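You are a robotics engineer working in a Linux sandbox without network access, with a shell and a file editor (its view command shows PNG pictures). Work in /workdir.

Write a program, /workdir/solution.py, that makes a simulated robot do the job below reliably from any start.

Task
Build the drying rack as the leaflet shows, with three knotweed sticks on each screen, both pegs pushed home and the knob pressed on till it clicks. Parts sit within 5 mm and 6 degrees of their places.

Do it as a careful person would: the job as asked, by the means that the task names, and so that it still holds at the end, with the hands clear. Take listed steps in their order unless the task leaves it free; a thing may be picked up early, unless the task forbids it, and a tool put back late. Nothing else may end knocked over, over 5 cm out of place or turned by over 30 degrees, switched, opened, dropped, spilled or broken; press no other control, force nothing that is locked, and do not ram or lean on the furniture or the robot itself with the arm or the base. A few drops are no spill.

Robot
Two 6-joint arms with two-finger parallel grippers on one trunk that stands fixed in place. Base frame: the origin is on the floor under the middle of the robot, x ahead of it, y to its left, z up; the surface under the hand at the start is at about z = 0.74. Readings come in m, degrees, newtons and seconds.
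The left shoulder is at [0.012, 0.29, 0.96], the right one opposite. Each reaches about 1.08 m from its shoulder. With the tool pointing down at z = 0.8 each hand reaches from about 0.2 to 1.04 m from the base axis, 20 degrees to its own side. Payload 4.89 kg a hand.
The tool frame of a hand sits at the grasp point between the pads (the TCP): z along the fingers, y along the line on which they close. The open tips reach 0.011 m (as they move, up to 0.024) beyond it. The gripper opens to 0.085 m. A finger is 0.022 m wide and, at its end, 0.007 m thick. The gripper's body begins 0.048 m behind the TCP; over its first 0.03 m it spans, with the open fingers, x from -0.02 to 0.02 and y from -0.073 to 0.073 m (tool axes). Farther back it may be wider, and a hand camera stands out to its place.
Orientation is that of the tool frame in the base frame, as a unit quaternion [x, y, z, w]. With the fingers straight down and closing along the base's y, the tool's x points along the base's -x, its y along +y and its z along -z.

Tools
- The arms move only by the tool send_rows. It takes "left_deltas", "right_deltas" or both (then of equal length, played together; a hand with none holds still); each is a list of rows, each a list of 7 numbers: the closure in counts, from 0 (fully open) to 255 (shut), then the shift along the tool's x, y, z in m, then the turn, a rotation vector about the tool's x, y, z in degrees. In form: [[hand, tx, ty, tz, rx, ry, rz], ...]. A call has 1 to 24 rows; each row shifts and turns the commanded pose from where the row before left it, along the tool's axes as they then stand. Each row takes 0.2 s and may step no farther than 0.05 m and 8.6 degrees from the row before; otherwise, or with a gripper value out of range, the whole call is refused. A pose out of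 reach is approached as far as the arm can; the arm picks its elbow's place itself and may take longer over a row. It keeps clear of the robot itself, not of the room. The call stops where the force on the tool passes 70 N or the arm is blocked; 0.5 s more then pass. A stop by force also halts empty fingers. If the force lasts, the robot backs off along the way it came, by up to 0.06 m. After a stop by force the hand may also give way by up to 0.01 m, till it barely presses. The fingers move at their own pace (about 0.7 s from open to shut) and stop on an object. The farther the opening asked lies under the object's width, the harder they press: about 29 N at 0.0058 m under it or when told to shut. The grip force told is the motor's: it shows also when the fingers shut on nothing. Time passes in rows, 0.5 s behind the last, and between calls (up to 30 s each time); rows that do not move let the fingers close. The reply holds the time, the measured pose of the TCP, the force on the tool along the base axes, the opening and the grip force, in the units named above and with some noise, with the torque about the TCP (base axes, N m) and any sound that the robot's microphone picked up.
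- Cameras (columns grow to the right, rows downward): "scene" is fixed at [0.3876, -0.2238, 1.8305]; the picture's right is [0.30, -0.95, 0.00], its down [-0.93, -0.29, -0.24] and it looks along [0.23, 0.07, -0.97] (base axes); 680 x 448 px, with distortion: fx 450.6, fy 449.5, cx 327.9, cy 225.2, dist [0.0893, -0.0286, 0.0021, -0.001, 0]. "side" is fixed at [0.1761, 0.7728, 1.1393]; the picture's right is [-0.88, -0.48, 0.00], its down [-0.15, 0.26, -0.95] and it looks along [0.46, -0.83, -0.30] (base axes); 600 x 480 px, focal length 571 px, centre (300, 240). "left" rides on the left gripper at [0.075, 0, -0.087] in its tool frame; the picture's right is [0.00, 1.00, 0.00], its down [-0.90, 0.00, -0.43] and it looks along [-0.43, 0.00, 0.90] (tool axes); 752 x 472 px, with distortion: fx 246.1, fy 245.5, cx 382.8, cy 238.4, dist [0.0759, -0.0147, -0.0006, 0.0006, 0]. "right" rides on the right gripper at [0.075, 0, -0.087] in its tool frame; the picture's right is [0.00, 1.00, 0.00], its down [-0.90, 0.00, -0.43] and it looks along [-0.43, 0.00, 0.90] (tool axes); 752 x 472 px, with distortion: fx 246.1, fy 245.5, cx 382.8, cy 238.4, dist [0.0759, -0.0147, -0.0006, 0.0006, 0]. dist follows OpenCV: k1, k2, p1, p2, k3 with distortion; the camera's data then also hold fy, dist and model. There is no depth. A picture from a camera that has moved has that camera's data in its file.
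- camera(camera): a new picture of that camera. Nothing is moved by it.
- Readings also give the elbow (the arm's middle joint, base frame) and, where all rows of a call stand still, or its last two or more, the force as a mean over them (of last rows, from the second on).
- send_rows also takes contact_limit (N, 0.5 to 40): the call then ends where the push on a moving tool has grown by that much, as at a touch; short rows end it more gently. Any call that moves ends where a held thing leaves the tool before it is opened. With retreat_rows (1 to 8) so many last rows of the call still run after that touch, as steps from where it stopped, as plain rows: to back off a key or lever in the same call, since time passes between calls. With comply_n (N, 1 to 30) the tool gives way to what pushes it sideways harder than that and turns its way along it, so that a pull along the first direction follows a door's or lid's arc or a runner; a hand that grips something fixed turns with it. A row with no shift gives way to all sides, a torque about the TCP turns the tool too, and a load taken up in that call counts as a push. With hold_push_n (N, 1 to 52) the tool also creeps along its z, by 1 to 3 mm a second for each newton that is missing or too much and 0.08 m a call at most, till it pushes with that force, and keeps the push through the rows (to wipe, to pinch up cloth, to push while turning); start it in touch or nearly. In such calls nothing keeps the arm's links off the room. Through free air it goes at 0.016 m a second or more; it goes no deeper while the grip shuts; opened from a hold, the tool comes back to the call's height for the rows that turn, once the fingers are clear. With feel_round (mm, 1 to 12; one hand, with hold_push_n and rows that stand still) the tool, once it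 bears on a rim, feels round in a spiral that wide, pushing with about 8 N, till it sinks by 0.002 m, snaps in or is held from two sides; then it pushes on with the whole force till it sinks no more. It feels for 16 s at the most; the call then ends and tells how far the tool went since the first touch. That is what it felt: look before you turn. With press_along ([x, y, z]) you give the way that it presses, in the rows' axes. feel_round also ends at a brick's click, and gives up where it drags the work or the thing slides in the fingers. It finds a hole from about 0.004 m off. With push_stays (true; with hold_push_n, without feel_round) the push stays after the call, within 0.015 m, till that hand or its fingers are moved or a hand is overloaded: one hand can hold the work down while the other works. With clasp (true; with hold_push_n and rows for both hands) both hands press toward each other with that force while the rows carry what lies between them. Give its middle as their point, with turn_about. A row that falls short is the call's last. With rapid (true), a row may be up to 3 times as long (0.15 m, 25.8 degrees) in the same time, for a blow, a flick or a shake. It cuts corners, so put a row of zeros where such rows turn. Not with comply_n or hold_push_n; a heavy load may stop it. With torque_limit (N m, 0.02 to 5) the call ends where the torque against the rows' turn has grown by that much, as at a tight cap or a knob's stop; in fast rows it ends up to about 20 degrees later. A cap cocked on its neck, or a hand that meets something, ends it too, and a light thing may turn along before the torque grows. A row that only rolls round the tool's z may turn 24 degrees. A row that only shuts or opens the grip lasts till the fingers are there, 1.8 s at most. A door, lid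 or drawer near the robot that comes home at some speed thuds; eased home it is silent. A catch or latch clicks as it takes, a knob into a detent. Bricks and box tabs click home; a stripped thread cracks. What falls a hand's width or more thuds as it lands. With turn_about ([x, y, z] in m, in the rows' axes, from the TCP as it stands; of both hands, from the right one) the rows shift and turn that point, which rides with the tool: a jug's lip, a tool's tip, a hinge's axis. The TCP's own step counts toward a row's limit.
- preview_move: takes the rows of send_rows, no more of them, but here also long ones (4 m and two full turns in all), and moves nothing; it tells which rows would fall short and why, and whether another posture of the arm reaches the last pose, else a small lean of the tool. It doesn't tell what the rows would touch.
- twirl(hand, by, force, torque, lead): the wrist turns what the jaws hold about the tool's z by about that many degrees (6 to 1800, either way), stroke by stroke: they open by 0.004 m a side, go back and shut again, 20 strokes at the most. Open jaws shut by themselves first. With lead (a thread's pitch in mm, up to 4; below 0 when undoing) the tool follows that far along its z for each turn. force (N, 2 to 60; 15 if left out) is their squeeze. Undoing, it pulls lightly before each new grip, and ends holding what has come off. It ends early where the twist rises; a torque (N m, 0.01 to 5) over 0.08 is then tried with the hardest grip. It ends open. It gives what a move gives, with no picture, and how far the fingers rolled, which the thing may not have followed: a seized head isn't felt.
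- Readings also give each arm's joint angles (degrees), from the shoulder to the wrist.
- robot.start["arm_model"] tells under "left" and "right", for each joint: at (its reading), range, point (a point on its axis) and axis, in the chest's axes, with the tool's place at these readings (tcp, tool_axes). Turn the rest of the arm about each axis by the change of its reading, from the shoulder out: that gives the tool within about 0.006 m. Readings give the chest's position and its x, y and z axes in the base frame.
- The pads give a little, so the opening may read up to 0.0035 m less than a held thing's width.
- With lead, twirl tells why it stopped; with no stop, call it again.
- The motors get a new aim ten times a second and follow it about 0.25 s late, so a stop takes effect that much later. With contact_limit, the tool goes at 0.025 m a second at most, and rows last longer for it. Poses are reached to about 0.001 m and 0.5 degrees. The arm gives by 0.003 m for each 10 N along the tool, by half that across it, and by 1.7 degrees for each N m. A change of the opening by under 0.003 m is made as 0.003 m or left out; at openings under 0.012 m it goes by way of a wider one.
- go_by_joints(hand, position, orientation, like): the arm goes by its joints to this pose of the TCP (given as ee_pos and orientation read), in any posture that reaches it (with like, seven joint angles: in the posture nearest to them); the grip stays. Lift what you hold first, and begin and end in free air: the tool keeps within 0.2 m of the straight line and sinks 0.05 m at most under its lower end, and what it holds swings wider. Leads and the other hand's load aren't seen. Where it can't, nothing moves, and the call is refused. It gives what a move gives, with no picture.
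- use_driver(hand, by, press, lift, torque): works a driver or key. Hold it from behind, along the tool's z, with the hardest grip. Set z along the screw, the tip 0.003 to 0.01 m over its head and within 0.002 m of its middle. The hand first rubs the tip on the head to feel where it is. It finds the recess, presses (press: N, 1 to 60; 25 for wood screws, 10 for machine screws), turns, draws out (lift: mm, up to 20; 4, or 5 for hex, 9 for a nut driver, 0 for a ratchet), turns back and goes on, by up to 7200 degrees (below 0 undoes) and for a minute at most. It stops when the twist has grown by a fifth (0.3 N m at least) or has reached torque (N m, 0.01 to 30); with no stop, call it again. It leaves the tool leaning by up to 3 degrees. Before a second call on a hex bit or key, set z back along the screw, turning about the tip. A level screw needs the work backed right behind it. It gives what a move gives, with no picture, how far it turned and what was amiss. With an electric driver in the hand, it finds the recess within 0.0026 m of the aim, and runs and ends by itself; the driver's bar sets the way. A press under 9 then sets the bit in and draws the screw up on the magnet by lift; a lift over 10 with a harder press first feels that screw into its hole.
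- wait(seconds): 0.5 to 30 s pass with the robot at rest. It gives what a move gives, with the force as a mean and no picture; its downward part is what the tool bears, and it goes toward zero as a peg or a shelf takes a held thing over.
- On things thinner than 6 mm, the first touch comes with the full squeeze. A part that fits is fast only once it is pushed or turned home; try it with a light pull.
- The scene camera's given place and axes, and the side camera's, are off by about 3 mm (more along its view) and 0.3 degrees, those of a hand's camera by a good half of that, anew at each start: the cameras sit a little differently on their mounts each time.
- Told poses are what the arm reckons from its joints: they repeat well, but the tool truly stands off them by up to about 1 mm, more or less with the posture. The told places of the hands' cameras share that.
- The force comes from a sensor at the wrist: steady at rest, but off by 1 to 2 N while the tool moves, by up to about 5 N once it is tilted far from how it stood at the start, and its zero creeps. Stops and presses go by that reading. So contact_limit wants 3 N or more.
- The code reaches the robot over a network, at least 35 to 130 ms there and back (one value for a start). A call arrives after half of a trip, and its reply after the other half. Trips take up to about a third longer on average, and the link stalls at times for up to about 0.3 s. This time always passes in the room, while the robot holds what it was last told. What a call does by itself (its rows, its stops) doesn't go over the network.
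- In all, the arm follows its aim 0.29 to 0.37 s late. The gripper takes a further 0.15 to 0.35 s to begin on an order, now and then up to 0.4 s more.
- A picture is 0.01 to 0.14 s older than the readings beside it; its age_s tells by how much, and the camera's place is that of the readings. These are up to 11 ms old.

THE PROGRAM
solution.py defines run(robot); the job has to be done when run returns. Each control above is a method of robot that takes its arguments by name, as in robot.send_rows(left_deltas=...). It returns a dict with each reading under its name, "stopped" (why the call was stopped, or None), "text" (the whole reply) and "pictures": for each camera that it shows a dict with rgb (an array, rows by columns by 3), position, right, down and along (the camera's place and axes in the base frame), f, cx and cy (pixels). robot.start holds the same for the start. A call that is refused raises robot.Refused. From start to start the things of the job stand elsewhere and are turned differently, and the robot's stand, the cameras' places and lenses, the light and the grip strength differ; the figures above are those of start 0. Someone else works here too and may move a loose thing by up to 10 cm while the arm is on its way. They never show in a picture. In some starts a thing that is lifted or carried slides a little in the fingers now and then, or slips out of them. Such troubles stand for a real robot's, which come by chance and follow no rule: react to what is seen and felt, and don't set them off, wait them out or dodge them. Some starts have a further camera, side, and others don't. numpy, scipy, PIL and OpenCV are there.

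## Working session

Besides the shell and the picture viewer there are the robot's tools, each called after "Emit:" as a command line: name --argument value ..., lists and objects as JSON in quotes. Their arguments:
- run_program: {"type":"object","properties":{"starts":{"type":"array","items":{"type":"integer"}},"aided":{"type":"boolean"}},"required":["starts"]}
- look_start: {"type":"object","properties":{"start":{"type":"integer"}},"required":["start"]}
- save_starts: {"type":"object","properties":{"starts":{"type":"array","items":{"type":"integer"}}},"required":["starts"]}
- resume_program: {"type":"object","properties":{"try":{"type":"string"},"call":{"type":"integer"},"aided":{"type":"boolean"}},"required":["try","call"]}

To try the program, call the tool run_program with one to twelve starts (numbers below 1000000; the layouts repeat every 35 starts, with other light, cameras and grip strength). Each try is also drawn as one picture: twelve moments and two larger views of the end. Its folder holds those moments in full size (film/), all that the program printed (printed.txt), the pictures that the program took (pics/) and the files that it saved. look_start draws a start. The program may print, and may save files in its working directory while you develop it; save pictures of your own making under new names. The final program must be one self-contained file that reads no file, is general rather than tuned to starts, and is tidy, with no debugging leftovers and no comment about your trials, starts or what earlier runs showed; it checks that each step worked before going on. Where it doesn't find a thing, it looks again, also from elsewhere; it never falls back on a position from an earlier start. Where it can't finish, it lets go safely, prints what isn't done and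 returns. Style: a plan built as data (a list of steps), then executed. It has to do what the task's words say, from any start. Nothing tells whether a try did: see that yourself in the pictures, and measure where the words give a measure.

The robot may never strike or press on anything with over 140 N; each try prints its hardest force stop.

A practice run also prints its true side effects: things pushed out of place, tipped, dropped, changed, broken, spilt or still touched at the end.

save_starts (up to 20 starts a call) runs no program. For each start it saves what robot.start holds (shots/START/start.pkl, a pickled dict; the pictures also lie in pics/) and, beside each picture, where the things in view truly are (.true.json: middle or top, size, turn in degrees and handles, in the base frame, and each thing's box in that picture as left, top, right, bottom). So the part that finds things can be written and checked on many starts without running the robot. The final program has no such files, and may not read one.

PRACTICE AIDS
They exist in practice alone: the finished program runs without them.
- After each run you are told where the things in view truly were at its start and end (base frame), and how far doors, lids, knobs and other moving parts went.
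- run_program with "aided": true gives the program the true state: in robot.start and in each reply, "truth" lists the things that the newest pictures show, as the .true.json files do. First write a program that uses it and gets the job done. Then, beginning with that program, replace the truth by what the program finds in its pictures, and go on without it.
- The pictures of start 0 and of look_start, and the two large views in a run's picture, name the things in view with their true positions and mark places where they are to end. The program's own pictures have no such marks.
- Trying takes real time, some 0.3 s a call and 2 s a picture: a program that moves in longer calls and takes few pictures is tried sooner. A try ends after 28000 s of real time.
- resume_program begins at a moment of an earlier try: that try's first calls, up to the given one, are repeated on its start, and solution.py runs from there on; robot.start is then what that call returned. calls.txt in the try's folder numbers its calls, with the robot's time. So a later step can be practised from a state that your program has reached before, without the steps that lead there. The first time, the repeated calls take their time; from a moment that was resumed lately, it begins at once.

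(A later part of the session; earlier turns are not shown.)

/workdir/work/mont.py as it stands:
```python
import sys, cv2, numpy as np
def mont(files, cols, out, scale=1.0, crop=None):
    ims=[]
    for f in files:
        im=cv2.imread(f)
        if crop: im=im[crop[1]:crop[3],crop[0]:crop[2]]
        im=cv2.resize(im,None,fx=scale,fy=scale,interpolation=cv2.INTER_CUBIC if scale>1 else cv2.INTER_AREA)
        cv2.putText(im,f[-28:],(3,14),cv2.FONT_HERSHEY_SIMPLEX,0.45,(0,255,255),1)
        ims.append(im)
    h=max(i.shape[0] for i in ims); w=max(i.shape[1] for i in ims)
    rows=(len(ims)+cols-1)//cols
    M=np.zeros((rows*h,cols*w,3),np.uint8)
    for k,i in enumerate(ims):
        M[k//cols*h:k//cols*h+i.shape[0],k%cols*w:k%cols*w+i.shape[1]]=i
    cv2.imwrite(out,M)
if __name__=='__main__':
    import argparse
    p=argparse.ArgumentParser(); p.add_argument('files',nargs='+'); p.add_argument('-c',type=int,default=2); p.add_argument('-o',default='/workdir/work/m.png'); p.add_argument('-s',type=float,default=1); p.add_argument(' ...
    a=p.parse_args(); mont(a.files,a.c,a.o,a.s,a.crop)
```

Emit:
run_program --starts '[0]'

```text
start 0: the program ran to its end; ended at 86 s after 65 calls; force stops 0; side effects: dr side0 is still touched; picture: runs/008_start0/film.png
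truly, at the start (base frame, m): drying rack base middle [0.741, -0.054, 0.756], turned -96.0 degrees; rack side middle [0.585, -0.444, 0.848], turned -90.0 degrees; rack side middle [0.735, -0.436, 0.848], turned 90.0 degrees; top rail middle [0.619, -0.366, 0.755], turned 179.0 degrees; peeled knotweed stick middle [0.535, -0.255, 0.757], turned -90.0 degrees; peeled knotweed stick middle [0.566, -0.255, 0.757], turned -90.0 degrees; peeled knotweed stick middle [0.597, -0.255, 0.757], turned -90.0 degrees; peeled knotweed stick middle [0.628, -0.255, 0.757], turned -90.0 degrees; peeled knotweed stick middle [0.905, -0.336, 0.748], turned -36.0 degrees; peeled knotweed stick middle [0.69, -0.255, 0.757], turned -90.0 degrees; peeled knotweed stick middle [0.592, -0.142, 0.748], turned 43.0 degrees; peeled knotweed stick middle [0.752, -0.255, 0.757], turned -90.0 degrees; peeled knotweed stick middle [0.783, -0.255, 0.757], turned -90.0 degrees; slatted screen middle [0.556, 0.111, 0.76], turned 28.0 degrees; slatted screen middle [0.73, 0.15, 0.76], turned -90.0 degrees; slatted screen middle [0.73, 0.303, 0.76], turned -90.0 degrees
truly, at the end (base frame, m): drying rack base middle [0.741, -0.054, 0.756], turned -96.0 degrees; rack side middle [0.576, -0.183, 0.999], turned -180.0 degrees; rack side middle [0.735, -0.436, 0.848], turned 90.0 degrees; top rail middle [0.619, -0.366, 0.755], turned 179.0 degrees; peeled knotweed stick middle [0.535, -0.255, 0.757], turned -90.0 degrees; peeled knotweed stick middle [0.566, -0.255, 0.757], turned -90.0 degrees; peeled knotweed stick middle [0.597, -0.255, 0.757], turned -90.0 degrees; peeled knotweed stick middle [0.628, -0.255, 0.757], turned -90.0 degrees; peeled knotweed stick middle [0.905, -0.336, 0.748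], turned -36.0 degrees; peeled knotweed stick middle [0.69, -0.255, 0.757], turned -90.0 degrees; peeled knotweed stick middle [0.592, -0.142, 0.748], turned 43.0 degrees; peeled knotweed stick middle [0.752, -0.255, 0.757], turned -90.0 degrees; peeled knotweed stick middle [0.783, -0.255, 0.757], turned -90.0 degrees; slatted screen middle [0.556, 0.111, 0.76], turned 28.0 degrees; slatted screen middle [0.73, 0.15, 0.76], turned -90.0 degrees; slatted screen middle [0.73, 0.303, 0.76], turned -90.0 degrees
9.1, 0.0, 110.4, 119.6, 90.0, -16.9] pics []
right grip 255 0.0101 29.1 41.2 [0.5, -0.5, 0.8]
right t 43.4 at [ 0.585  -0.4399  0.9975] err [0.  0.1 0.5] 0.11 F [-0.1, 0.3, -0.9] M [-0.04, -0.02, 0.0] w 0.0101 [-16.9, 5.8, 0.0, 105.6, 111.5, 90.0, -16.9] pics []
left t 45.3 at [0.5496 0.2999 1.1001] err [-0.4 -0.1  0.1] 0.26 F [-0.5, 0.1, 0.3] M [0.0, -0.08, 0.01] w 0.0852 [-1.8, -0.5, 0.0, 96.8, 96.3, 89.8, -1.8] pics []
right t 47.6 at [ 0.5782 -0.1201  1.1003] err [-1.8 -0.1  0.3] 0.43 F [0.7, -0.1, -1.1] M [0.01, 0.07, 0.02] w 0.0101 [17.0, 12.6, 0.0, 82.1, 94.6, 89.8, 16.8] pics []
[0.5, -0.2, -1.1]
left t 53.1 at [ 0.5793 -0.0853  0.9812] err [-0.7  0.1  0.4] 0.09 F [-1.1, 0.2, -1.1] M [-0.19, -0.04, 0.17] w 0.0852 [14.6, 36.7, 0.0, 105.5, 181.3, 22.5, -48.6] pics []
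right t 56.4 at [ 0.5791 -0.1205  1.1024] err [-0.9 -0.5  2.4] 1.5 F [-4.5, -3.6, 4.1] M [-0.18, 0.69, 0.29] w 0.0173 [17.2, 13.5, 0.0, 80.3, 92.5, 90.3, 106.8] pics []
left t 57.4 at [ 0.5784 -0.048   0.9791] err [-1.6 -1.3  1.6] 0.23 F [-0.9, -0.1, -0.9] M [-0.13, -0.04, 0.14] w 0.0852 [11.2, 32.6, 0.0, 109.8, 172.0, 21.8, -58.6] pics []
right t 58.6 at [ 0.5794 -0.1702  1.0999] err [-0.6 -0.2 -0.1] 0.27 F [0.2, 0.4, -0.8] M [-0.07, 0.01, 0.01] w 0.0101 [12.1, 9.5, 0.0, 85.9, 95.3, 89.7, 102.1] pics []
left t 62.2 at [0.5499 0.3    1.0008] err [-0.1  0.   0.8] 0.23 F [-0.2, 0.2, 0.1] M [-0.01, 0.0, 0.0] w 0.0852 [-1.6, 2.8, 0.0, 108.4, 111.1, 90.0, -1.5] pics []
left grip 150 0.0353 0.1 64.0 [-0.3, -0.3, 0.1]
left t 66.1 at [0.6092 0.3169 0.8054] err [ 0.1 -0.4  0. ] 0.45 F [-0.7, 0.3, -0.2] M [-0.05, -0.06, 0.02] w 0.0353 [-1.2, 25.1, 0.0, 118.8, 152.6, 94.5, 28.1] pics []
left t 69.8 at [0.5727 0.3272 0.8054] err [0.  0.1 0. ] 0.34 F [0.3, 0.2, -0.2] M [-0.02, 0.05, 0.0] w 0.0353 [-0.5, 24.3, 0.0, 114.5, 133.7, 98.7, 120.0] pics []
left t 73.4 at [0.5813 0.3138 0.8056] err [-18.   32.9   0.2] 121.82 F [0.2, 0.1, -0.2] M [-0.02, 0.04, 0.02] w 0.0353 [-2.8, 25.9, 0.0, 109.8, 125.7, 90.6, 175.4] pics []
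left t 80.0 at [0.8828 0.2689 0.7966] err [ 0.1 -0.1  0.2] 0.29 F [-0.9, 0.4, 0.6] M [-0.06, -0.1, 0.02] w 0.0353 [1.2, 54.0, 0.0, 65.3, 129.2, 90.1, 1.0] pics []
left t 82.1 at [0.8622 0.124  0.8004] err [ 0.5 -1.   0. ] 0.53 F [-0.8, 0.6, 0.8] M [-0.1, -0.07, 0.01] w 0.0353 [11.9, 56.4, 0.0, 59.9, 126.4, 92.4, 12.0] pics []
left t 85.8 at [0.835  0.0989 0.8006] err [0.  0.6 0.2] 0.34 F [-0.9, -0.2, 1.1] M [0.06, -0.12, 0.04] w 0.0353 [10.4, 56.6, 0.0, 57.2, 115.3, 80.0, -79.6] pics []
```

```bash
cd /workdir; head -34 runs/008_start0/printed.txt | cut -c1-170; ls runs/008_start0/pics/*.png | xargs -n1 basename | tr '\n' ' '
```

```text
s t0.0 [ 664.8 -391.  1075.9] [0. 0. 0.] cam [ 74.3  -0.3 -87.8] [ 0.09 -0.01 -0.1 ]
mv t1.5 [ 604.8 -300.6 1075.9] [-0.11 -0.11  0.  ] cam [ 74.6  -0.3 -87.6] [ 0.07  0.07 -0.1 ]
zero t2.5 [ 604.7 -301.  1075.7] [0. 0. 0.]
zero t3.5 [ 604.6 -301.  1075.7] [0. 0. 0.]
zero t4.5 [ 604.6 -301.  1075.7] [0. 0. 0.] cam [ 74.3  -0.2 -87.6] [ 0.11  0.   -0.11]
x.3 t5.5 [ 604.6 -301.  1075.7] [0. 0. 0.]
x.3 t6.5 [ 604.6 -301.  1075.7] [0. 0. 0.]
x.3 t7.4 [ 603.7 -301.2 1075.6] [0. 0. 0.]
x.3 t8.4 [ 603.7 -301.2 1075.6] [0. 0. 0.]
-x.3 t9.3 [ 603.7 -301.2 1075.6] [0. 0. 0.]
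-x.3 t10.5 [ 604.5 -300.8 1075.8] [0. 0. 0.]
-x.3 t11.4 [ 604.5 -300.9 1075.7] [0. 0. 0.]
-x.3 t12.4 [ 604.5 -300.9 1075.7] [0. 0. 0.]
y.3 t13.3 [ 604.5 -300.9 1075.7] [0. 0. 0.]
y.3 t14.3 [ 604.5 -300.9 1075.7] [0. 0. 0.]
y.3 t15.3 [ 604.3 -299.8 1075.5] [0. 0. 0.]
rx.15 t16.2 [ 604.3 -299.8 1075.5] [0. 0. 0.]
rx.15 t17.2 [ 604.3 -299.8 1075.5] [0. 0. 0.]
rx.15 t18.1 [ 604.4 -299.8 1075.6] [-0.46 -0.23  0.  ]
-rx.15 t19.1 [ 604.3 -299.7 1075.6] [-0.46 -0.23  0.  ]
-rx.15 t20.0 [ 604.3 -299.7 1075.6] [0. 0. 0.]
-rx.15 t21.0 [ 604.4 -299.8 1075.5] [0. 0. 0.]
wait t22.6 [ 604.4 -299.8 1075.6] [0. 0. 0.] cam [ 74.5  -0.4 -87.8] [ 0.1   0.01 -0.12]
right t 25.6 at [ 0.6005 -0.3     1.0503] err [0.5 0.  0.3] 0.32 F [-0.1, 0.1, 0.0] M [-0.03, -0.03, 0.03] w 0.0852 [-1.5, 7.6, 0.0, 95.4, 102.8, 90.0, -81.7] pics []
a t25.6 [ 600.5 -300.  1050.3] [ 0.12  0.25 80.18] cam [ 75.5  -0.8 -87.9] [-0.04  0.01 -0.13]
right t 30.7 at [ 0.7011 -0.1005  1.0011] err [ 1.1 -0.5  1.1] 0.29 F [0.8, 0.0, -0.1] M [-0.01, 0.11, 0.03] w 0.0852 [15.8, 31.1, 0.0, 70.8, 102.1, 90.2, 96.0] pics []
b t30.7 [ 701.1 -100.5 1001.1] [  0.    -0.25 -80.18] cam [ 74.9   0.5 -87.7] [ 0.06 -0.19 -0.16]
right t 33.8 at [ 0.5839 -0.4404  1.0258] err [-1.1 -0.4 -1.2] 0.16 F [0.5, -0.3, 0.3] M [0.05, 0.09, 0.01] w 0.0852 [-17.1, 4.3, 0.0, 102.9, 107.3, 89.9, -17.1] pics []
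right grip 150 0.0348 0.2 35.4 [0.7, -0.3, -0.3]
right t 39.5 at [ 0.5852 -0.4399  0.9447] err [ 0.2  0.1 -0.3] 0.11 F [0.2, 0.0, 0.8] M [-0.01, 0.02, 0.04] w 0.0348 [-16.9, 9.1, 0.0, 110.4, 119.6, 90.0, -16.9] pics []
right grip 255 0.0101 29.1 41.2 [0.5, -0.5, 0.8]
right t 43.4 at [ 0.585  -0.4399  0.9975] err [0.  0.1 0.5] 0.11 F [-0.1, 0.3, -0.9] M [-0.04, -0.02, 0.0] w 0.0101 [-16.9, 5.8, 0.0, 105.6, 111.5, 90.0, -16.9] pics []
left t 45.3 at [0.5496 0.2999 1.1001] err [-0.4 -0.1  0.1] 0.26 F [-0.5, 0.1, 0.3] M [0.0, -0.08, 0.01] w 0.0852 [-1.8, -0.5, 0.0, 96.8, 96.3, 89.8, -1.8] pics []
right t 47.6 at [ 0.5782 -0.1201  1.1003] err [-1.8 -0.1  0.3] 0.43 F [0.7, -0.1, -1.1] M [0.01, 0.07, 0.02] w 0.0101 [17.0, 12.6, 0.0, 82.1, 94.6, 89.8, 16.8] pics []
000_left.png 000_right.png 000_scene.png 000_side.png 001_right.png 003_right.png 007_right.png 030_right.png 032_right.png 035_right.png 038_right.png 041_right.png 043_right.png 045_right.png 049_right.png 053_left.png 056_left.png 063_left.png 066_left.png 069_left.png 073_left.png 075_left.png 078_left.png 
```

```bash
cd /workdir
P=runs/008_start0/pics; python3 work/mont.py $P/038_right.png $P/043_right.png $P/049_right.png $P/053_left.png $P/056_left.png -c 5 -s 1.3 --crop 240 60 530 400 -o work/a.png; python3 work/mont.py $P/063_left.png $P/066_left.png $P/073_left.png $P/075_left.png $P/078_left.png -c 5 -s 2.5 --crop 305 125 465 265 -o work/b.png; python3 -c "
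import cv2,numpy as np
a=cv2.imread('work/a.png');b=cv2.imread('work/b.png');w=max(a.shape[1],b.shape[1])
cv2.imwrite('work/m.png',np.vstack([np.pad(i,((0,0),(0,w-i.shape[1]),(0,0))) for i in (a,b)]))"
```

```text
(no output)
```

View /workdir/work/m.png

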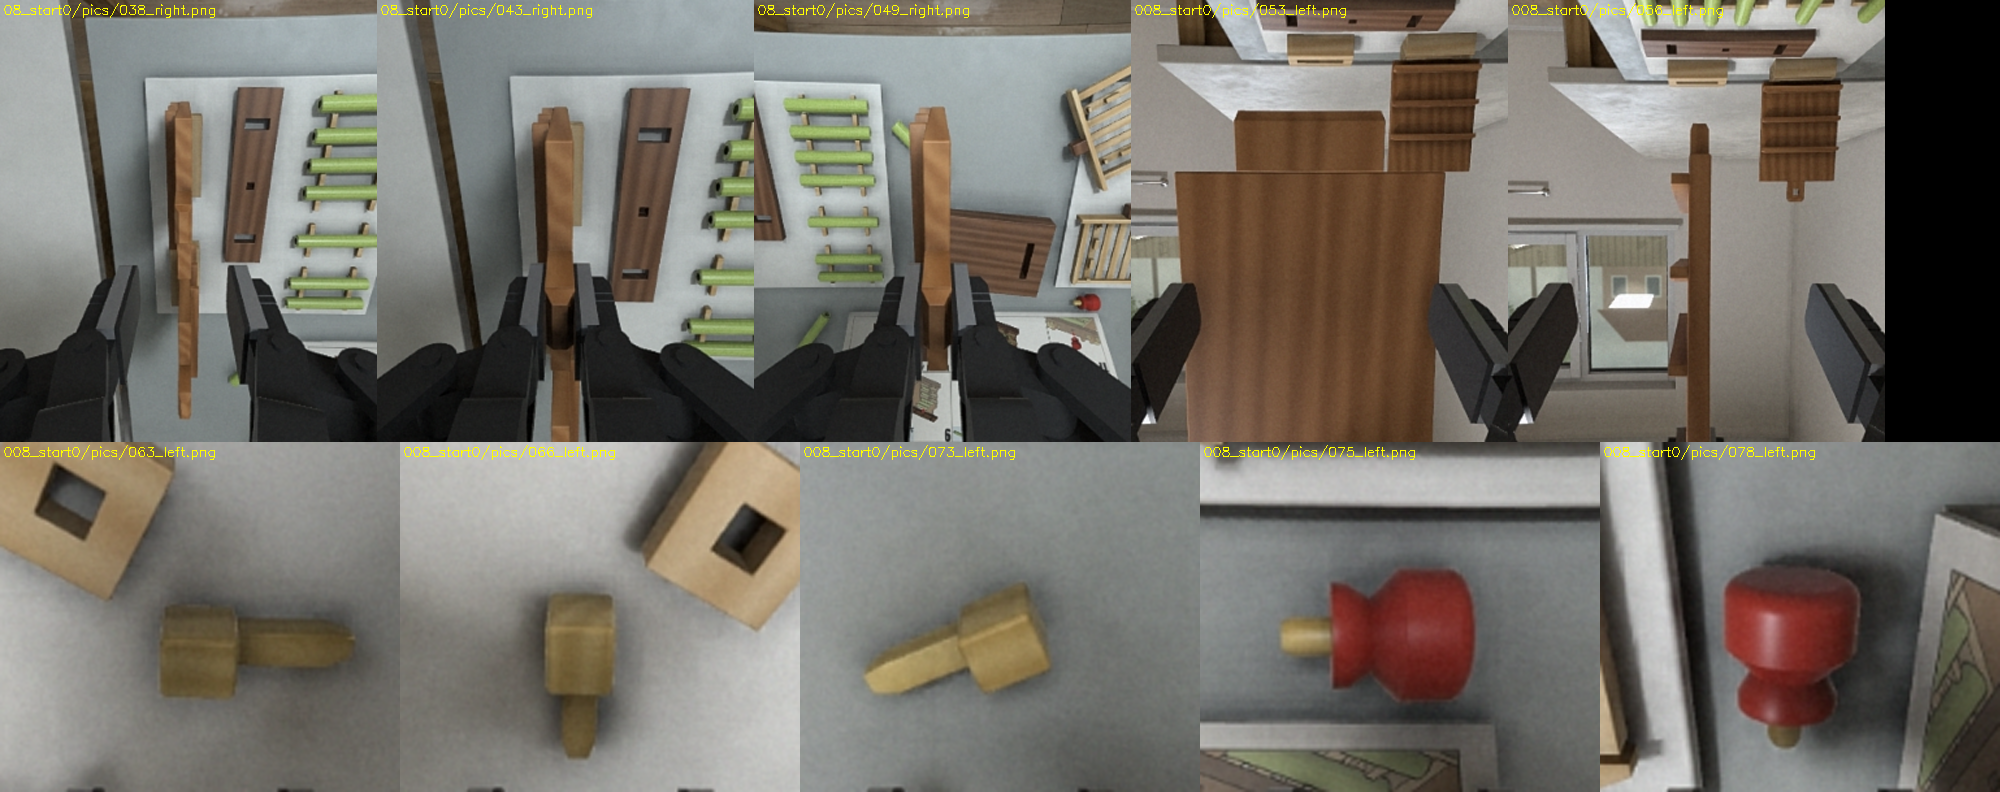

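```bash
mkdir -p /workdir/src; cd /workdir; cat > src/a_geo.py <<'E'
import itertools
from dataclasses import dataclass, field
from functools import lru_cache

import cv2
import numpy as np
from scipy.spatial import ConvexHull
from scipy.spatial.transform import Rotation

MM = 0.001
X, Y, Z = np.eye(3)


# ---------------------------------------------------------------------------
# Poses: 4 x 4 matrices in metres; angles are given in degrees
# ---------------------------------------------------------------------------

def pose(position=(0, 0, 0), rotation=np.eye(3)):
    T = np.eye(4)
    T[:3, :3], T[:3, 3] = rotation, position
    return T


def shift(x=0.0, y=0.0, z=0.0):
    """A pure translation, given in millimetres."""
    return pose(np.array([x, y, z]) * MM)


def turn(axis, degrees):
    return pose(rotation=cv2.Rodrigues(np.asarray(axis, float) * np.radians(degrees))[0])


def inv(T):
    return pose(-T[:3, :3].T @ T[:3, 3], T[:3, :3].T)


def apply(T, points):
    return points @ T[:3, :3].T + T[:3, 3]


def unit(v):
    return v / np.maximum(np.linalg.norm(v, axis=-1, keepdims=True), 1e-12)


def rotvec(R):
    return Rotation.from_matrix(R[:3, :3]).as_rotvec()


def heading(v):
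    return float(np.degrees(np.arctan2(v[1], v[0])))


def nudged(T, twist):
    """T after a shift and a turn (radians) along its own axes."""
    return T @ pose(twist[:3], cv2.Rodrigues(np.asarray(twist[3:], float))[0])


def twist_between(A, B):
    D = inv(A) @ B
    return np.r_[D[:3, 3], rotvec(D)]


def apart(A, B):
    """Distance in millimetres and angle in degrees between two poses."""
    twist = twist_between(A, B)
    return np.linalg.norm(twist[:3]) / MM, np.degrees(np.linalg.norm(twist[3:]))


def between(A, B, share):
    return nudged(A, share * twist_between(A, B))


# ---------------------------------------------------------------------------
# Shapes: unions of convex pieces, with points sampled along their edges
# ---------------------------------------------------------------------------

def span(value):
    return (-value, value) if np.isscalar(value) else value


def box(x, y, z):
    """Corners of a box; each extent is a (low, high) pair or a half width."""
    return np.array(list(itertools.product(span(x), span(y), span(z))), float)


def loft(*boxes):
    return np.vstack([box(*b) for b in boxes])


def lathe(*rings, sides=24):
    """Points of a convex body of revolution about z, from (radius, z) rings."""
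    a = np.linspace(0, 2 * np.pi, sides, endpoint=False)
    return np.vstack([np.c_[r * np.cos(a), r * np.sin(a), np.full(sides, z)] for r, z in rings])


def mirrored(pieces, axis):
    return list(pieces) + [p * (1 - 2 * axis) for p in pieces]


class Shape:
    """Built from point clouds in millimetres, one for each convex piece."""

    def __init__(self, pieces, spacing=3.0, symmetries=()):
        self.symmetries = [np.eye(4), *symmetries]
        self.corners = [np.asarray(p, float) * MM for p in pieces]
        planes, samples = [], []
        for index, points in enumerate(self.corners):
            hull = ConvexHull(points)
            planes.append(np.unique(hull.equations.round(7), axis=0))
            samples += [(index, *s) for s in self._edge_samples(hull, spacing * MM)]
        most = max(map(len, planes))
        self.planes = np.array([np.vstack([p] + [p[:1]] * (most - len(p))) for p in planes])
        owner, point, tangent, first, second = (np.array(c) for c in zip(*samples))
        self.skeleton = point
        exposed = np.ones(len(point), bool)
        for probe in (first - second, second - first, first + second):
            depth = self.distances(point + 0.1 * MM * unit(probe))
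            depth[np.arange(len(point)), owner] = 1.0
            exposed &= depth.min(1) > 1e-6
        self.points, self.tangents = point[exposed], tangent[exposed]
        self.faces = np.stack([first[exposed], second[exposed]], 1)
        self.creased = (first * second).sum(1)[exposed] < np.cos(np.radians(50))
        every = np.vstack(self.corners)
        self.low, self.high = every.min(0), every.max(0)
        self.middle = (self.low + self.high) / 2
        self.radius = np.linalg.norm(every - self.middle, axis=1).max()

    @staticmethod
    def _edge_samples(hull, spacing):
        normals = hull.equations[:, :3]
        for facet, neighbours in enumerate(hull.neighbors):
            for corner, other in enumerate(neighbours):
                if other > facet and normals[facet] @ normals[other] < 0.9999:
                    a, b = hull.points[np.delete(hull.simplices[facet], corner)]
                    count = int(np.linalg.norm(b - a) / spacing + 0.87) or 1
                    for share in (np.arange(count) + 0.5) / count:
                        yield a + share * (b - a), unit(b - a), normals[facet], normals[other]

    def distances(self, points):
        """For each point and piece a lower bound of the distance; negative inside."""
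        flat = self.planes.reshape(-1, 4)
        return (points @ flat[:, :3].T + flat[:, 3]).reshape(len(points), *self.planes.shape[:2]).max(2)

    def box_distance(self, points):
        return np.maximum(self.low - points, points - self.high).max(-1)

    def cast(self, eye, rays):
        """How many ray lengths from the eye each ray first meets the shape; inf if never."""
        reach = np.full(len(rays), np.inf)
        near = np.linalg.norm(np.cross(unit(rays), self.middle - eye), axis=1) <= self.radius
        if near.any():
            flat = self.planes.reshape(-1, 4)
            slope = (rays[near] @ flat[:, :3].T).reshape(-1, *self.planes.shape[:2])
            slope[np.abs(slope) < 1e-12] = 1e-12
            t = -(flat[:, :3] @ eye + flat[:, 3]).reshape(self.planes.shape[:2]) / slope
            enter = np.where(slope < 0, t, 0.0).max(2)
            leave = np.where(slope > 0, t, np.inf).min(2)
            reach[near] = np.where(enter < leave, enter, np.inf).min(1)
        return reach


def gap(shape, T, other, U, enough=0.02):
    """A lower bound of the distance between two placed shapes, capped at `enough`."""
    least = enough
    if np.linalg.norm(apply(T, shape.middle) - apply(U, other.middle)) < shape.radius + other.radius + enough:
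        for a, b, into in ((shape, other, inv(U) @ T), (other, shape, inv(T) @ U)):
            points = apply(into, a.skeleton)
            points = points[b.box_distance(points) < least]
            if len(points):
                least = min(least, b.distances(points).min())
    return least
E
cat > src/c_vis.py <<'E'


# ---------------------------------------------------------------------------
# Pictures, and fitting a shape's edges to them
# ---------------------------------------------------------------------------

class View:
    """One picture with its camera. `blockers` are the (shape, pose) pairs of the hand in it."""

    def __init__(self, picture):
        axes = np.array([picture["right"], picture["down"], picture["along"]]).T
        self.T = pose(picture["position"], Rotation.from_matrix(axes).as_matrix())
        self.focal = np.array([picture["f"], picture.get("fy", picture["f"])], float)
        self.centre = np.array([picture["cx"], picture["cy"]], float)
        self.lens = np.array(picture.get("dist", np.zeros(5)), float)
        self.blockers = []
        rgb = np.asarray(picture["rgb"], np.float32)[..., :3]
        self.size = np.array(rgb.shape[1::-1])
        coarse = cv2.resize(rgb, None, fx=0.2, fy=0.2, interpolation=cv2.INTER_AREA).reshape(-1, 3)
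        greys = coarse[(coarse.min(1) > 0.72 * coarse.max(1)) & (coarse.max(1) > 70) & (coarse.max(1) < 250)]
        white = np.median(greys if len(greys) > 50 else coarse, axis=0)
        self.rgb = rgb * (150 / white).astype(np.float32)

    @property
    def eye(self):
        return self.T[:3, 3]

    def project(self, points):
        """Pixels of the points; those behind the camera or far aside land outside the picture."""
        q = (points - self.eye) @ self.T[:3, :3]
        depth = np.maximum(q[..., 2], 1e-6)
        x, y = q[..., 0] / depth, q[..., 1] / depth
        r = np.minimum(x * x + y * y, 3.2)
        k1, k2, p1, p2, k3 = self.lens
        scale = 1 + r * (k1 + r * (k2 + r * k3))
        x, y = np.clip(x, -4, 4), np.clip(y, -4, 4)
        bent = np.stack([x * scale + 2 * p1 * x * y + p2 * (r + 2 * x * x),
                         y * scale + 2 * p2 * x * y + p1 * (r + 2 * y * y)], -1)
        return bent * self.focal + self.centre - PIXEL_ORIGIN

    def shows(self, pixels, border=3):
        return ((pixels >= border) & (pixels <= self.size - 1 - border)).all(-1)

    def sample(self, pixels, image=None):
        pixels = pixels.astype(np.float32)
        return cv2.remap(self.rgb if image is None else image, pixels[..., 0], pixels[..., 1],
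                         cv2.INTER_LINEAR, borderMode=cv2.BORDER_REPLICATE)

    def reach(self, points, placed):
        """Share of the way to each point at which the sight line first meets a placed shape."""
        nearest = np.full(len(points), np.inf)
        for shape, T in placed:
            rays = (points - self.eye) @ T[:3, :3]
            nearest = np.minimum(nearest, shape.cast(apply(inv(T), self.eye), rays))
        return nearest


PIXEL_ORIGIN = 0.5


def saturation(rgb):
    return (rgb.max(-1) - rgb.min(-1)) / (rgb.max(-1) + 20)


class Outline:
    """The edges of a placed shape that one view can show, with the picture's response across them."""

    STEP = 0.5

    def __init__(self, shape, T, view, others, reach_px, tinted=True):
        self.view = view
        sight = unit(apply(inv(T), view.eye) - shape.points)
        facing = np.einsum("nij,nj->ni", shape.faces, sight)
        rim = (facing.max(1) > 0) & (facing.min(1) <= 0)
        keep = rim | (shape.creased & (facing.min(1) > 0.12))
        keep &= np.abs((sight * shape.tangents).sum(1)) < 0.96
        keep &= view.shows(view.project(apply(T, shape.points)), 5)
        local, rim = shape.points[keep], rim[keep]
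        outward = unit(np.cross(sight[keep], shape.tangents[keep]))
        outward *= np.sign((outward * shape.faces[keep].sum(1)).sum(1))[:, None]
        points, outward = apply(T, local), outward @ T[:3, :3].T
        pixel = np.linalg.norm(points - view.eye, axis=1, keepdims=True) / view.focal[0]
        seen = view.reach(points, [(shape, T)]) > 0.997
        beside = [view.reach(points + k * pixel * outward, [*others, *view.blockers]) for k in (2.5, -1.5)]
        seen &= np.minimum(*beside) > 1 - 2 * pixel[:, 0] / np.linalg.norm(points - view.eye, axis=1)
        own = view.reach(points + 2.5 * pixel * outward, [(shape, T)])
        bare = rim & np.isinf(own) & np.isinf(beside[0])
        self.index = np.flatnonzero(keep)[seen]
        self.local, self.bare, points, outward = local[seen], bare[seen], points[seen], outward[seen]
        self.pixels = view.project(points)
        along = unit(view.project(points + 1e-4 * shape.tangents[self.index] @ T[:3, :3].T) - self.pixels)
        self.normals = along[:, ::-1] * [1, -1]
        self.normals *= np.sign(((view.project(points + 1e-4 * outward) - self.pixels) * self.normals).sum(1))[:, None]
        self.offsets = np.arange(-np.ceil(reach_px), np.ceil(reach_px) + 0.1, self.STEP)
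        self.response = self._respond(along, tinted) if len(points) else np.zeros((0, len(self.offsets)))

    def _respond(self, along, tinted):
        padded = np.arange(-4, len(self.offsets) + 4) * self.STEP + self.offsets[0]
        line = self.pixels[:, None] + padded[None, :, None] * self.normals[:, None]
        colour = np.mean([self.view.sample(line + k * along[:, None]) for k in (-1.2, 0, 1.2)], axis=0)
        inner, outer = colour[:, :-8], colour[:, 8:]
        slope = np.linalg.norm(colour[:, 6:-2] - colour[:, 2:-6], axis=2)
        level = 0.5 * (inner.mean(2) + outer.mean(2)) + 40
        if tinted:
            drop = saturation(inner) - saturation(outer)
        else:
            drop = (outer.mean(2) - inner.mean(2)) / level
        self.slope = slope
        gate = np.where(self.bare[:, None], np.clip(0.1 + drop / 0.15, 0.1, 1.0), 0.6)
        return gate * np.tanh(slope / level / 0.3)

    def moved(self, T):
        """How far each edge point has gone across its edge at pose T, in pixels."""
        return ((self.view.project(apply(T, self.local)) - self.pixels) * self.normals).sum(1)

    def jacobian(self, T):
        here = self.moved(T)
        return np.stack([(self.moved(nudged(T, 1e-5 * axis)) - here) / 1e-5 for axis in np.eye(6)], 1)

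    def matches(self, expected, width):
        """The offset and strength of the likeliest picture edge near each expected offset."""
        s = self.slope
        peak = np.zeros(s.shape, bool)
        peak[:, 1:-1] = (s[:, 1:-1] >= s[:, :-2]) & (s[:, 1:-1] > s[:, 2:])
        nearness = np.exp(-0.5 * ((self.offsets - expected[:, None]) / width) ** 2)
        best = np.clip(np.argmax(self.response * peak * nearness, 1), 1, s.shape[1] - 2)
        row = np.arange(len(s))
        a, b, c = s[row, best - 1], s[row, best], s[row, best + 1]
        refined = np.clip(0.5 * (a - c) / np.minimum(a - 2 * b + c, -1e-6), -0.5, 0.5)
        return self.offsets[best] + refined * self.STEP, self.response[row, best] * peak[row, best]


@dataclass
class Fit:
    T: np.ndarray
    score: float = 0.0
    count: int = 0
    spread: np.ndarray = field(default_factory=lambda: np.full(6, np.inf))


def fit(shape, start, views, others=(), doubt=(3, 3, 1, 1, 1, 4), search=True, tinted=True):
    """Moves a shape from `start` onto the edges in the views.

    `doubt` is how far the start may be off, in millimetres and degrees along the shape's axes.
    The score is the mean strength of the picture's edges on the final outline.
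    """
    sigma = np.array(doubt, float) * np.r_[[MM] * 3, [np.radians(1)] * 3]
    T = coarse_search(shape, start, views, others, sigma, tinted) if search else start
    for widths in ((2.5, 2.0, 1.5), (1.5, 1.2, 1.0), (1.0, 0.8, 0.8)):
        outlines = [Outline(shape, T, v, others, 2.5 * widths[0], tinted) for v in views]
        outlines = [o for o in outlines if len(o.local)]
        if sum(len(o.local) for o in outlines) < 8:
            return Fit(start)
        J = np.vstack([o.jacobian(T) for o in outlines])
        for width in widths:
            now = [o.moved(T) for o in outlines]
            found, strength = np.hstack([o.matches(n, width) for o, n in zip(outlines, now)])
            error = found - np.hstack(now)
            weight = strength * np.clip(1 - (error / (2 * width)) ** 2, 0, 1) ** 2
            information = J.T @ (J * weight[:, None]) + np.diag(sigma ** -2)
            pull = J.T @ (weight * error) - twist_between(start, T) / sigma ** 2
            T = nudged(T, np.linalg.solve(information, pull))
    spread = np.sqrt(np.diag(np.linalg.inv(information))) / sigma * doubt
    return Fit(T, float(weight.mean()), len(weight), spread)


def coarse_search(shape, T, views, others, sigma, tinted, tries=3000):
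    """The best of many poses within the doubt, judged by the edge responses."""
    noise = np.random.default_rng(0).standard_normal((tries, 6)).clip(-2.5, 2.5)
    noise[0] = 0
    tables = []
    for view in views:
        distance = max(np.linalg.norm(apply(T, shape.middle) - view.eye), 0.08)
        travel = 2.5 * (sigma[:3].max() + sigma[3:].max() * shape.radius)
        outline = Outline(shape, T, view, others, np.clip(travel / distance * view.focal[0], 4, 60), tinted)
        if len(outline.local):
            some = slice(None, None, 1 + len(outline.local) // 250)
            tables.append((outline.response[some], outline.jacobian(T)[some], outline.offsets))
    best = np.zeros(6)
    for scale, blur in ((1.0, 3.0), (0.4, 2.0), (0.15, 1.0)) if tables else ():
        twists = best + noise * sigma * scale
        score, count = 0, 0
        for response, J, offsets in tables:
            smooth = cv2.GaussianBlur(response, (0, 1), blur)
            column = ((J @ twists.T - offsets[0]) / Outline.STEP + 0.5).clip(0, len(offsets) - 1).astype(int)
            score, count = score + np.take_along_axis(smooth, column, 1).sum(0), count + len(J)
        best = twists[np.argmax(score / count - 0.002 * ((twists / sigma) ** 2).sum(1))]
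    return nudged(T, best)
E
cat > work/pm.py <<'E'
# parametric models for measuring
import sys,json,glob
for f in ('a_geo','c_vis'): exec(open(f'/workdir/src/{f}.py').read())
def load(f):
    f=f.replace('.png','').replace('.json','')
    d=json.load(open(f+'.json')); d['rgb']=cv2.imread(f+'.png')[:,:,::-1]; v=View(d); v.name=f; return v
def plate(L,W,z,xs):  # xs: list of (x0,x1,halfwidth) holes sorted
    P=[];x=-L
    for a,b,h in xs:
        P+=[box((x,a),W,z)]+mirrored([box((a,b),(h,W),z)],Y); x=b
    return P+[box((x,L),W,z)]
M={}
M['base']=(dict(sx=66.5,sw=5.5,sl=30.7),lambda p:Shape(plate(95,62,(-32,0),[(-p['sx']-p['sw'],-p['sx']+p['sw'],p['sl']),(p['sx']-p['sw'],p['sx']+p['sw'],p['sl'])])))
M['rail']=(dict(sx=66.5,sw=5.7,sl=12.7,h=4.2),lambda p:Shape(plate(100,22,(0,12),[(-p['sx']-p['sw'],-p['sx']+p['sw'],p['sl']),(-p['h'],p['h'],p['h']),(p['sx']-p['sw'],p['sx']+p['sw'],p['sl'])]),2))
def side(p):
    P=[box(5,55,(0,p['H'])),loft((5,p['bw'],(p['bz']+4,0)),(3,p['bw']-2,(p['bz'],p['bz'])))]
    P+=[box(5,p['tw'],(p['H'],p['h0']))]+mirrored([box(5,(p['hw'],p['tw']),(p['h0'],p['h1']))],Y)
    P+=[loft((5,p['tw'],(p['h1'],p['t0'])),(p['tx'],p['ty'],(p['t1'],p['t1'])))]
    for k in range(3):
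        z=p['r0']+k*p['pitch']
        P+=[loft(((5,p['rx']),p['rl'],(z-p['rh'],z-p['rc'])),((5,p['rx']),p['rl']-p['rcl'],(z,z)))]
    return Shape(P,2)
M['side']=(dict(H=142,bw=30,bz=-24,tw=12,hw=4.7,h0=154.5,h1=164,t0=168,t1=172,tx=3,ty=10,r0=12,pitch=44,rx=13,rl=55,rh=8,rc=2.5,rcl=4),side)
def screen(p):
    P=[box(69,(p['b0'],p['b1']),(0,22)),box(p['pw'],(p['p0'],p['b0']),(p['pz0'],p['pz1']))]
    S=[loft(((p['si'],p['so']),(p['b1'],p['st']),(p['sz0'],p['sz1'])),((p['si']+p['tp'],p['so']-p['tp']),(p['se'],p['se']),(p['sz0']+p['tz'],p['sz1']-p['tz'])))]
    S+=[box((x-p['lw'],x+p['lw']),(p['b1'],p['r0']),(p['lz0'],p['lz1'])) for x in (p['lp'],2*p['lp'])]
    cx=(2*p['lp']-p['cw'],2*p['lp']+p['cw']); cz=(p['lz1'],p['cz']); n=p['np']; w=p['nw']
    S+=mirrored([box(cx,(w,n-w),cz),box(cx,(n+w,p['ce']),cz)],Y)
    P+=mirrored(S,X)+[box(p['lw'],(p['b1'],p['r0']),(p['lz0'],p['lz1'])),box(p['si'],(p['r0'],p['r1']),(p['sz0'],p['rz']))]
    return Shape(P,2)
M['screen']=(dict(b0=-61,b1=-55,pw=8,p0=-79,pz0=2,pz1=20,si=52,so=60,st=45,se=55,sz0=0,sz1=12,tp=2.5,tz=2,lw=4.5,lp=17.5,r0=47,r1=53,lz0=2,lz1=6,cw=2.5,cz=12,np=34,nw=9,ce=47,rz=10),screen)
M['peg']=(dict(hl=16,hw=7,h0=-4,h1=12,sw=4,sh=4,s0=20,s1=26,tw=2.5,th=2.5),lambda p:Shape([box((-p['hl'],0),p['hw'],(p['h0'],p['h1'])),loft(((0,p['s0']),p['sw'],p['sh']),((p['s1'],p['s1']),p['tw'],p['th']))],1))
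M['knob']=(dict(pr=3.8,pl=-10,pc=2.8,cr=10.5,ch=2,nr=8,nz=8,hr=13,h0=14,h1=25,tr=11,t=28),lambda p:Shape([lathe((p['pc'],p['pl']),(p['pr'],p['pl']+2),(p['pr'],0)),lathe((p['cr'],0),(p['cr'],p['ch']),(p['nr'],p['nz'])),lathe((p['nr'],p['nz']),(p['hr'],p['h0']),(p['hr'],p['h1']),(p['tr'],p['t']))],1.5))
M['stick']=(dict(r=8,l=49),lambda p:Shape([lathe((p['r'],-p['l']),(p['r'],p['l']))[:,[2,0,1]]],3))
def pads(p,w=85.2):
    return Shape(mirrored([loft((p['w'],(w/2+p['o'],w/2+p['t']),(p['z1']-37.5,p['z1']-p['c'])),(p['w']-p['c'],(w/2+p['o'],w/2+p['t']),(p['z1'],p['z1'])))],Y),1)
M['pads']=(dict(w=11,o=0,t=6.5,z1=11,c=1.5),pads)
def draw(shape,T,views,others=(),tile=480,tinted=True,pad=15):
    ims=[]
    for v in views:
        o=Outline(shape,T,v,others,3,tinted)
        if not len(o.local): continue
        lo=o.pixels.min(0)-pad; hi=o.pixels.max(0)+pad; s=tile/(hi-lo).max()
        A=np.array([[s,0,-lo[0]*s],[0,s,-lo[1]*s]])
        im=cv2.warpAffine(np.clip(255*(v.rgb/255)**0.75,0,255).astype(np.uint8)[:,:,::-1].copy(),A,(tile,tile),flags=cv2.INTER_CUBIC)
        for p,b in zip((o.pixels-lo)*s,o.bare): cv2.circle(im,(int(p[0]*8),int(p[1]*8)),7,(255,0,0) if b else (0,255,255),-1,cv2.LINE_AA,3)
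        ims.append(im)
    return ims
def tiles(ims,cols,out='/workdir/work/m.png'):
    ims=ims+[0*ims[0]]*(-len(ims)%cols)
    cv2.imwrite(out,np.vstack([np.hstack(ims[i:i+cols]) for i in range(0,len(ims),cols)]))
E
cat > work/cal1.py <<'E'
from pm import *
from scipy.spatial import cKDTree
MOUNT=pose([0.075,0,-0.087],Rotation.from_matrix(np.array([[0,1,0],[-0.9031,0,-0.4294],[-0.4294,0,0.9031]]).T).as_matrix())
p,mk=M['pads']; p=dict(p)
V=[load(f'/workdir/shots/{s}/pics/000_{h}') for s in list(range(39))+[1001,1002,50003,50004] for h in ('left','right')]
for v in V: v.T=MOUNT
sh=mk(p); R=[]
for v in V:
    f=fit(sh,np.eye(4),[v],doubt=(1.5,1.5,1.5,.1,.1,.1),tinted=False); R.append(f)
tw=np.array([twist_between(np.eye(4),f.T) for f in R])*[1e3,1e3,1e3,57.3,57.3,57.3]
print(tw.mean(0).round(2),tw.std(0).round(2),np.round([f.score for f in R],2),R[0].spread)
tiles([draw(sh,R[i].T,[V[i]],tile=960,tinted=False)[0][:350] for i in (0,1,5,6)],2)
E
cd work; time python3 cal1.py
```

```text
[ 0.15 -0.07  0.58  0.    0.01 -0.  ] [1.44 1.04 1.82 0.06 0.01 0.06] [0.43 0.44 0.36 0.4  0.41 0.44 0.38 0.38 0.45 0.44 0.46 0.38 0.45 0.39
 0.44 0.46 0.4  0.44 0.48 0.43 0.33 0.34 0.43 0.39 0.46 0.31 0.42 0.49
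 0.41 0.4  0.39 0.43 0.4  0.43 0.39 0.43 0.48 0.24 0.47 0.46 0.47 0.37
 0.42 0.31 0.47 0.41 0.41 0.47 0.34 0.41 0.42 0.43 0.41 0.27 0.42 0.44
 0.41 0.4  0.42 0.39 0.45 0.38 0.4  0.38 0.46 0.4  0.44 0.41 0.4  0.43
 0.44 0.37 0.39 0.43 0.45 0.43 0.45 0.44 0.44 0.42 0.39 0.42 0.42 0.26
 0.43 0.26] [0.07652091 0.04114425 0.06453902 0.07249055 0.0953659  0.07828779]
real	0m9.411s
user	0m7.962s
sys	0m0.823s
```

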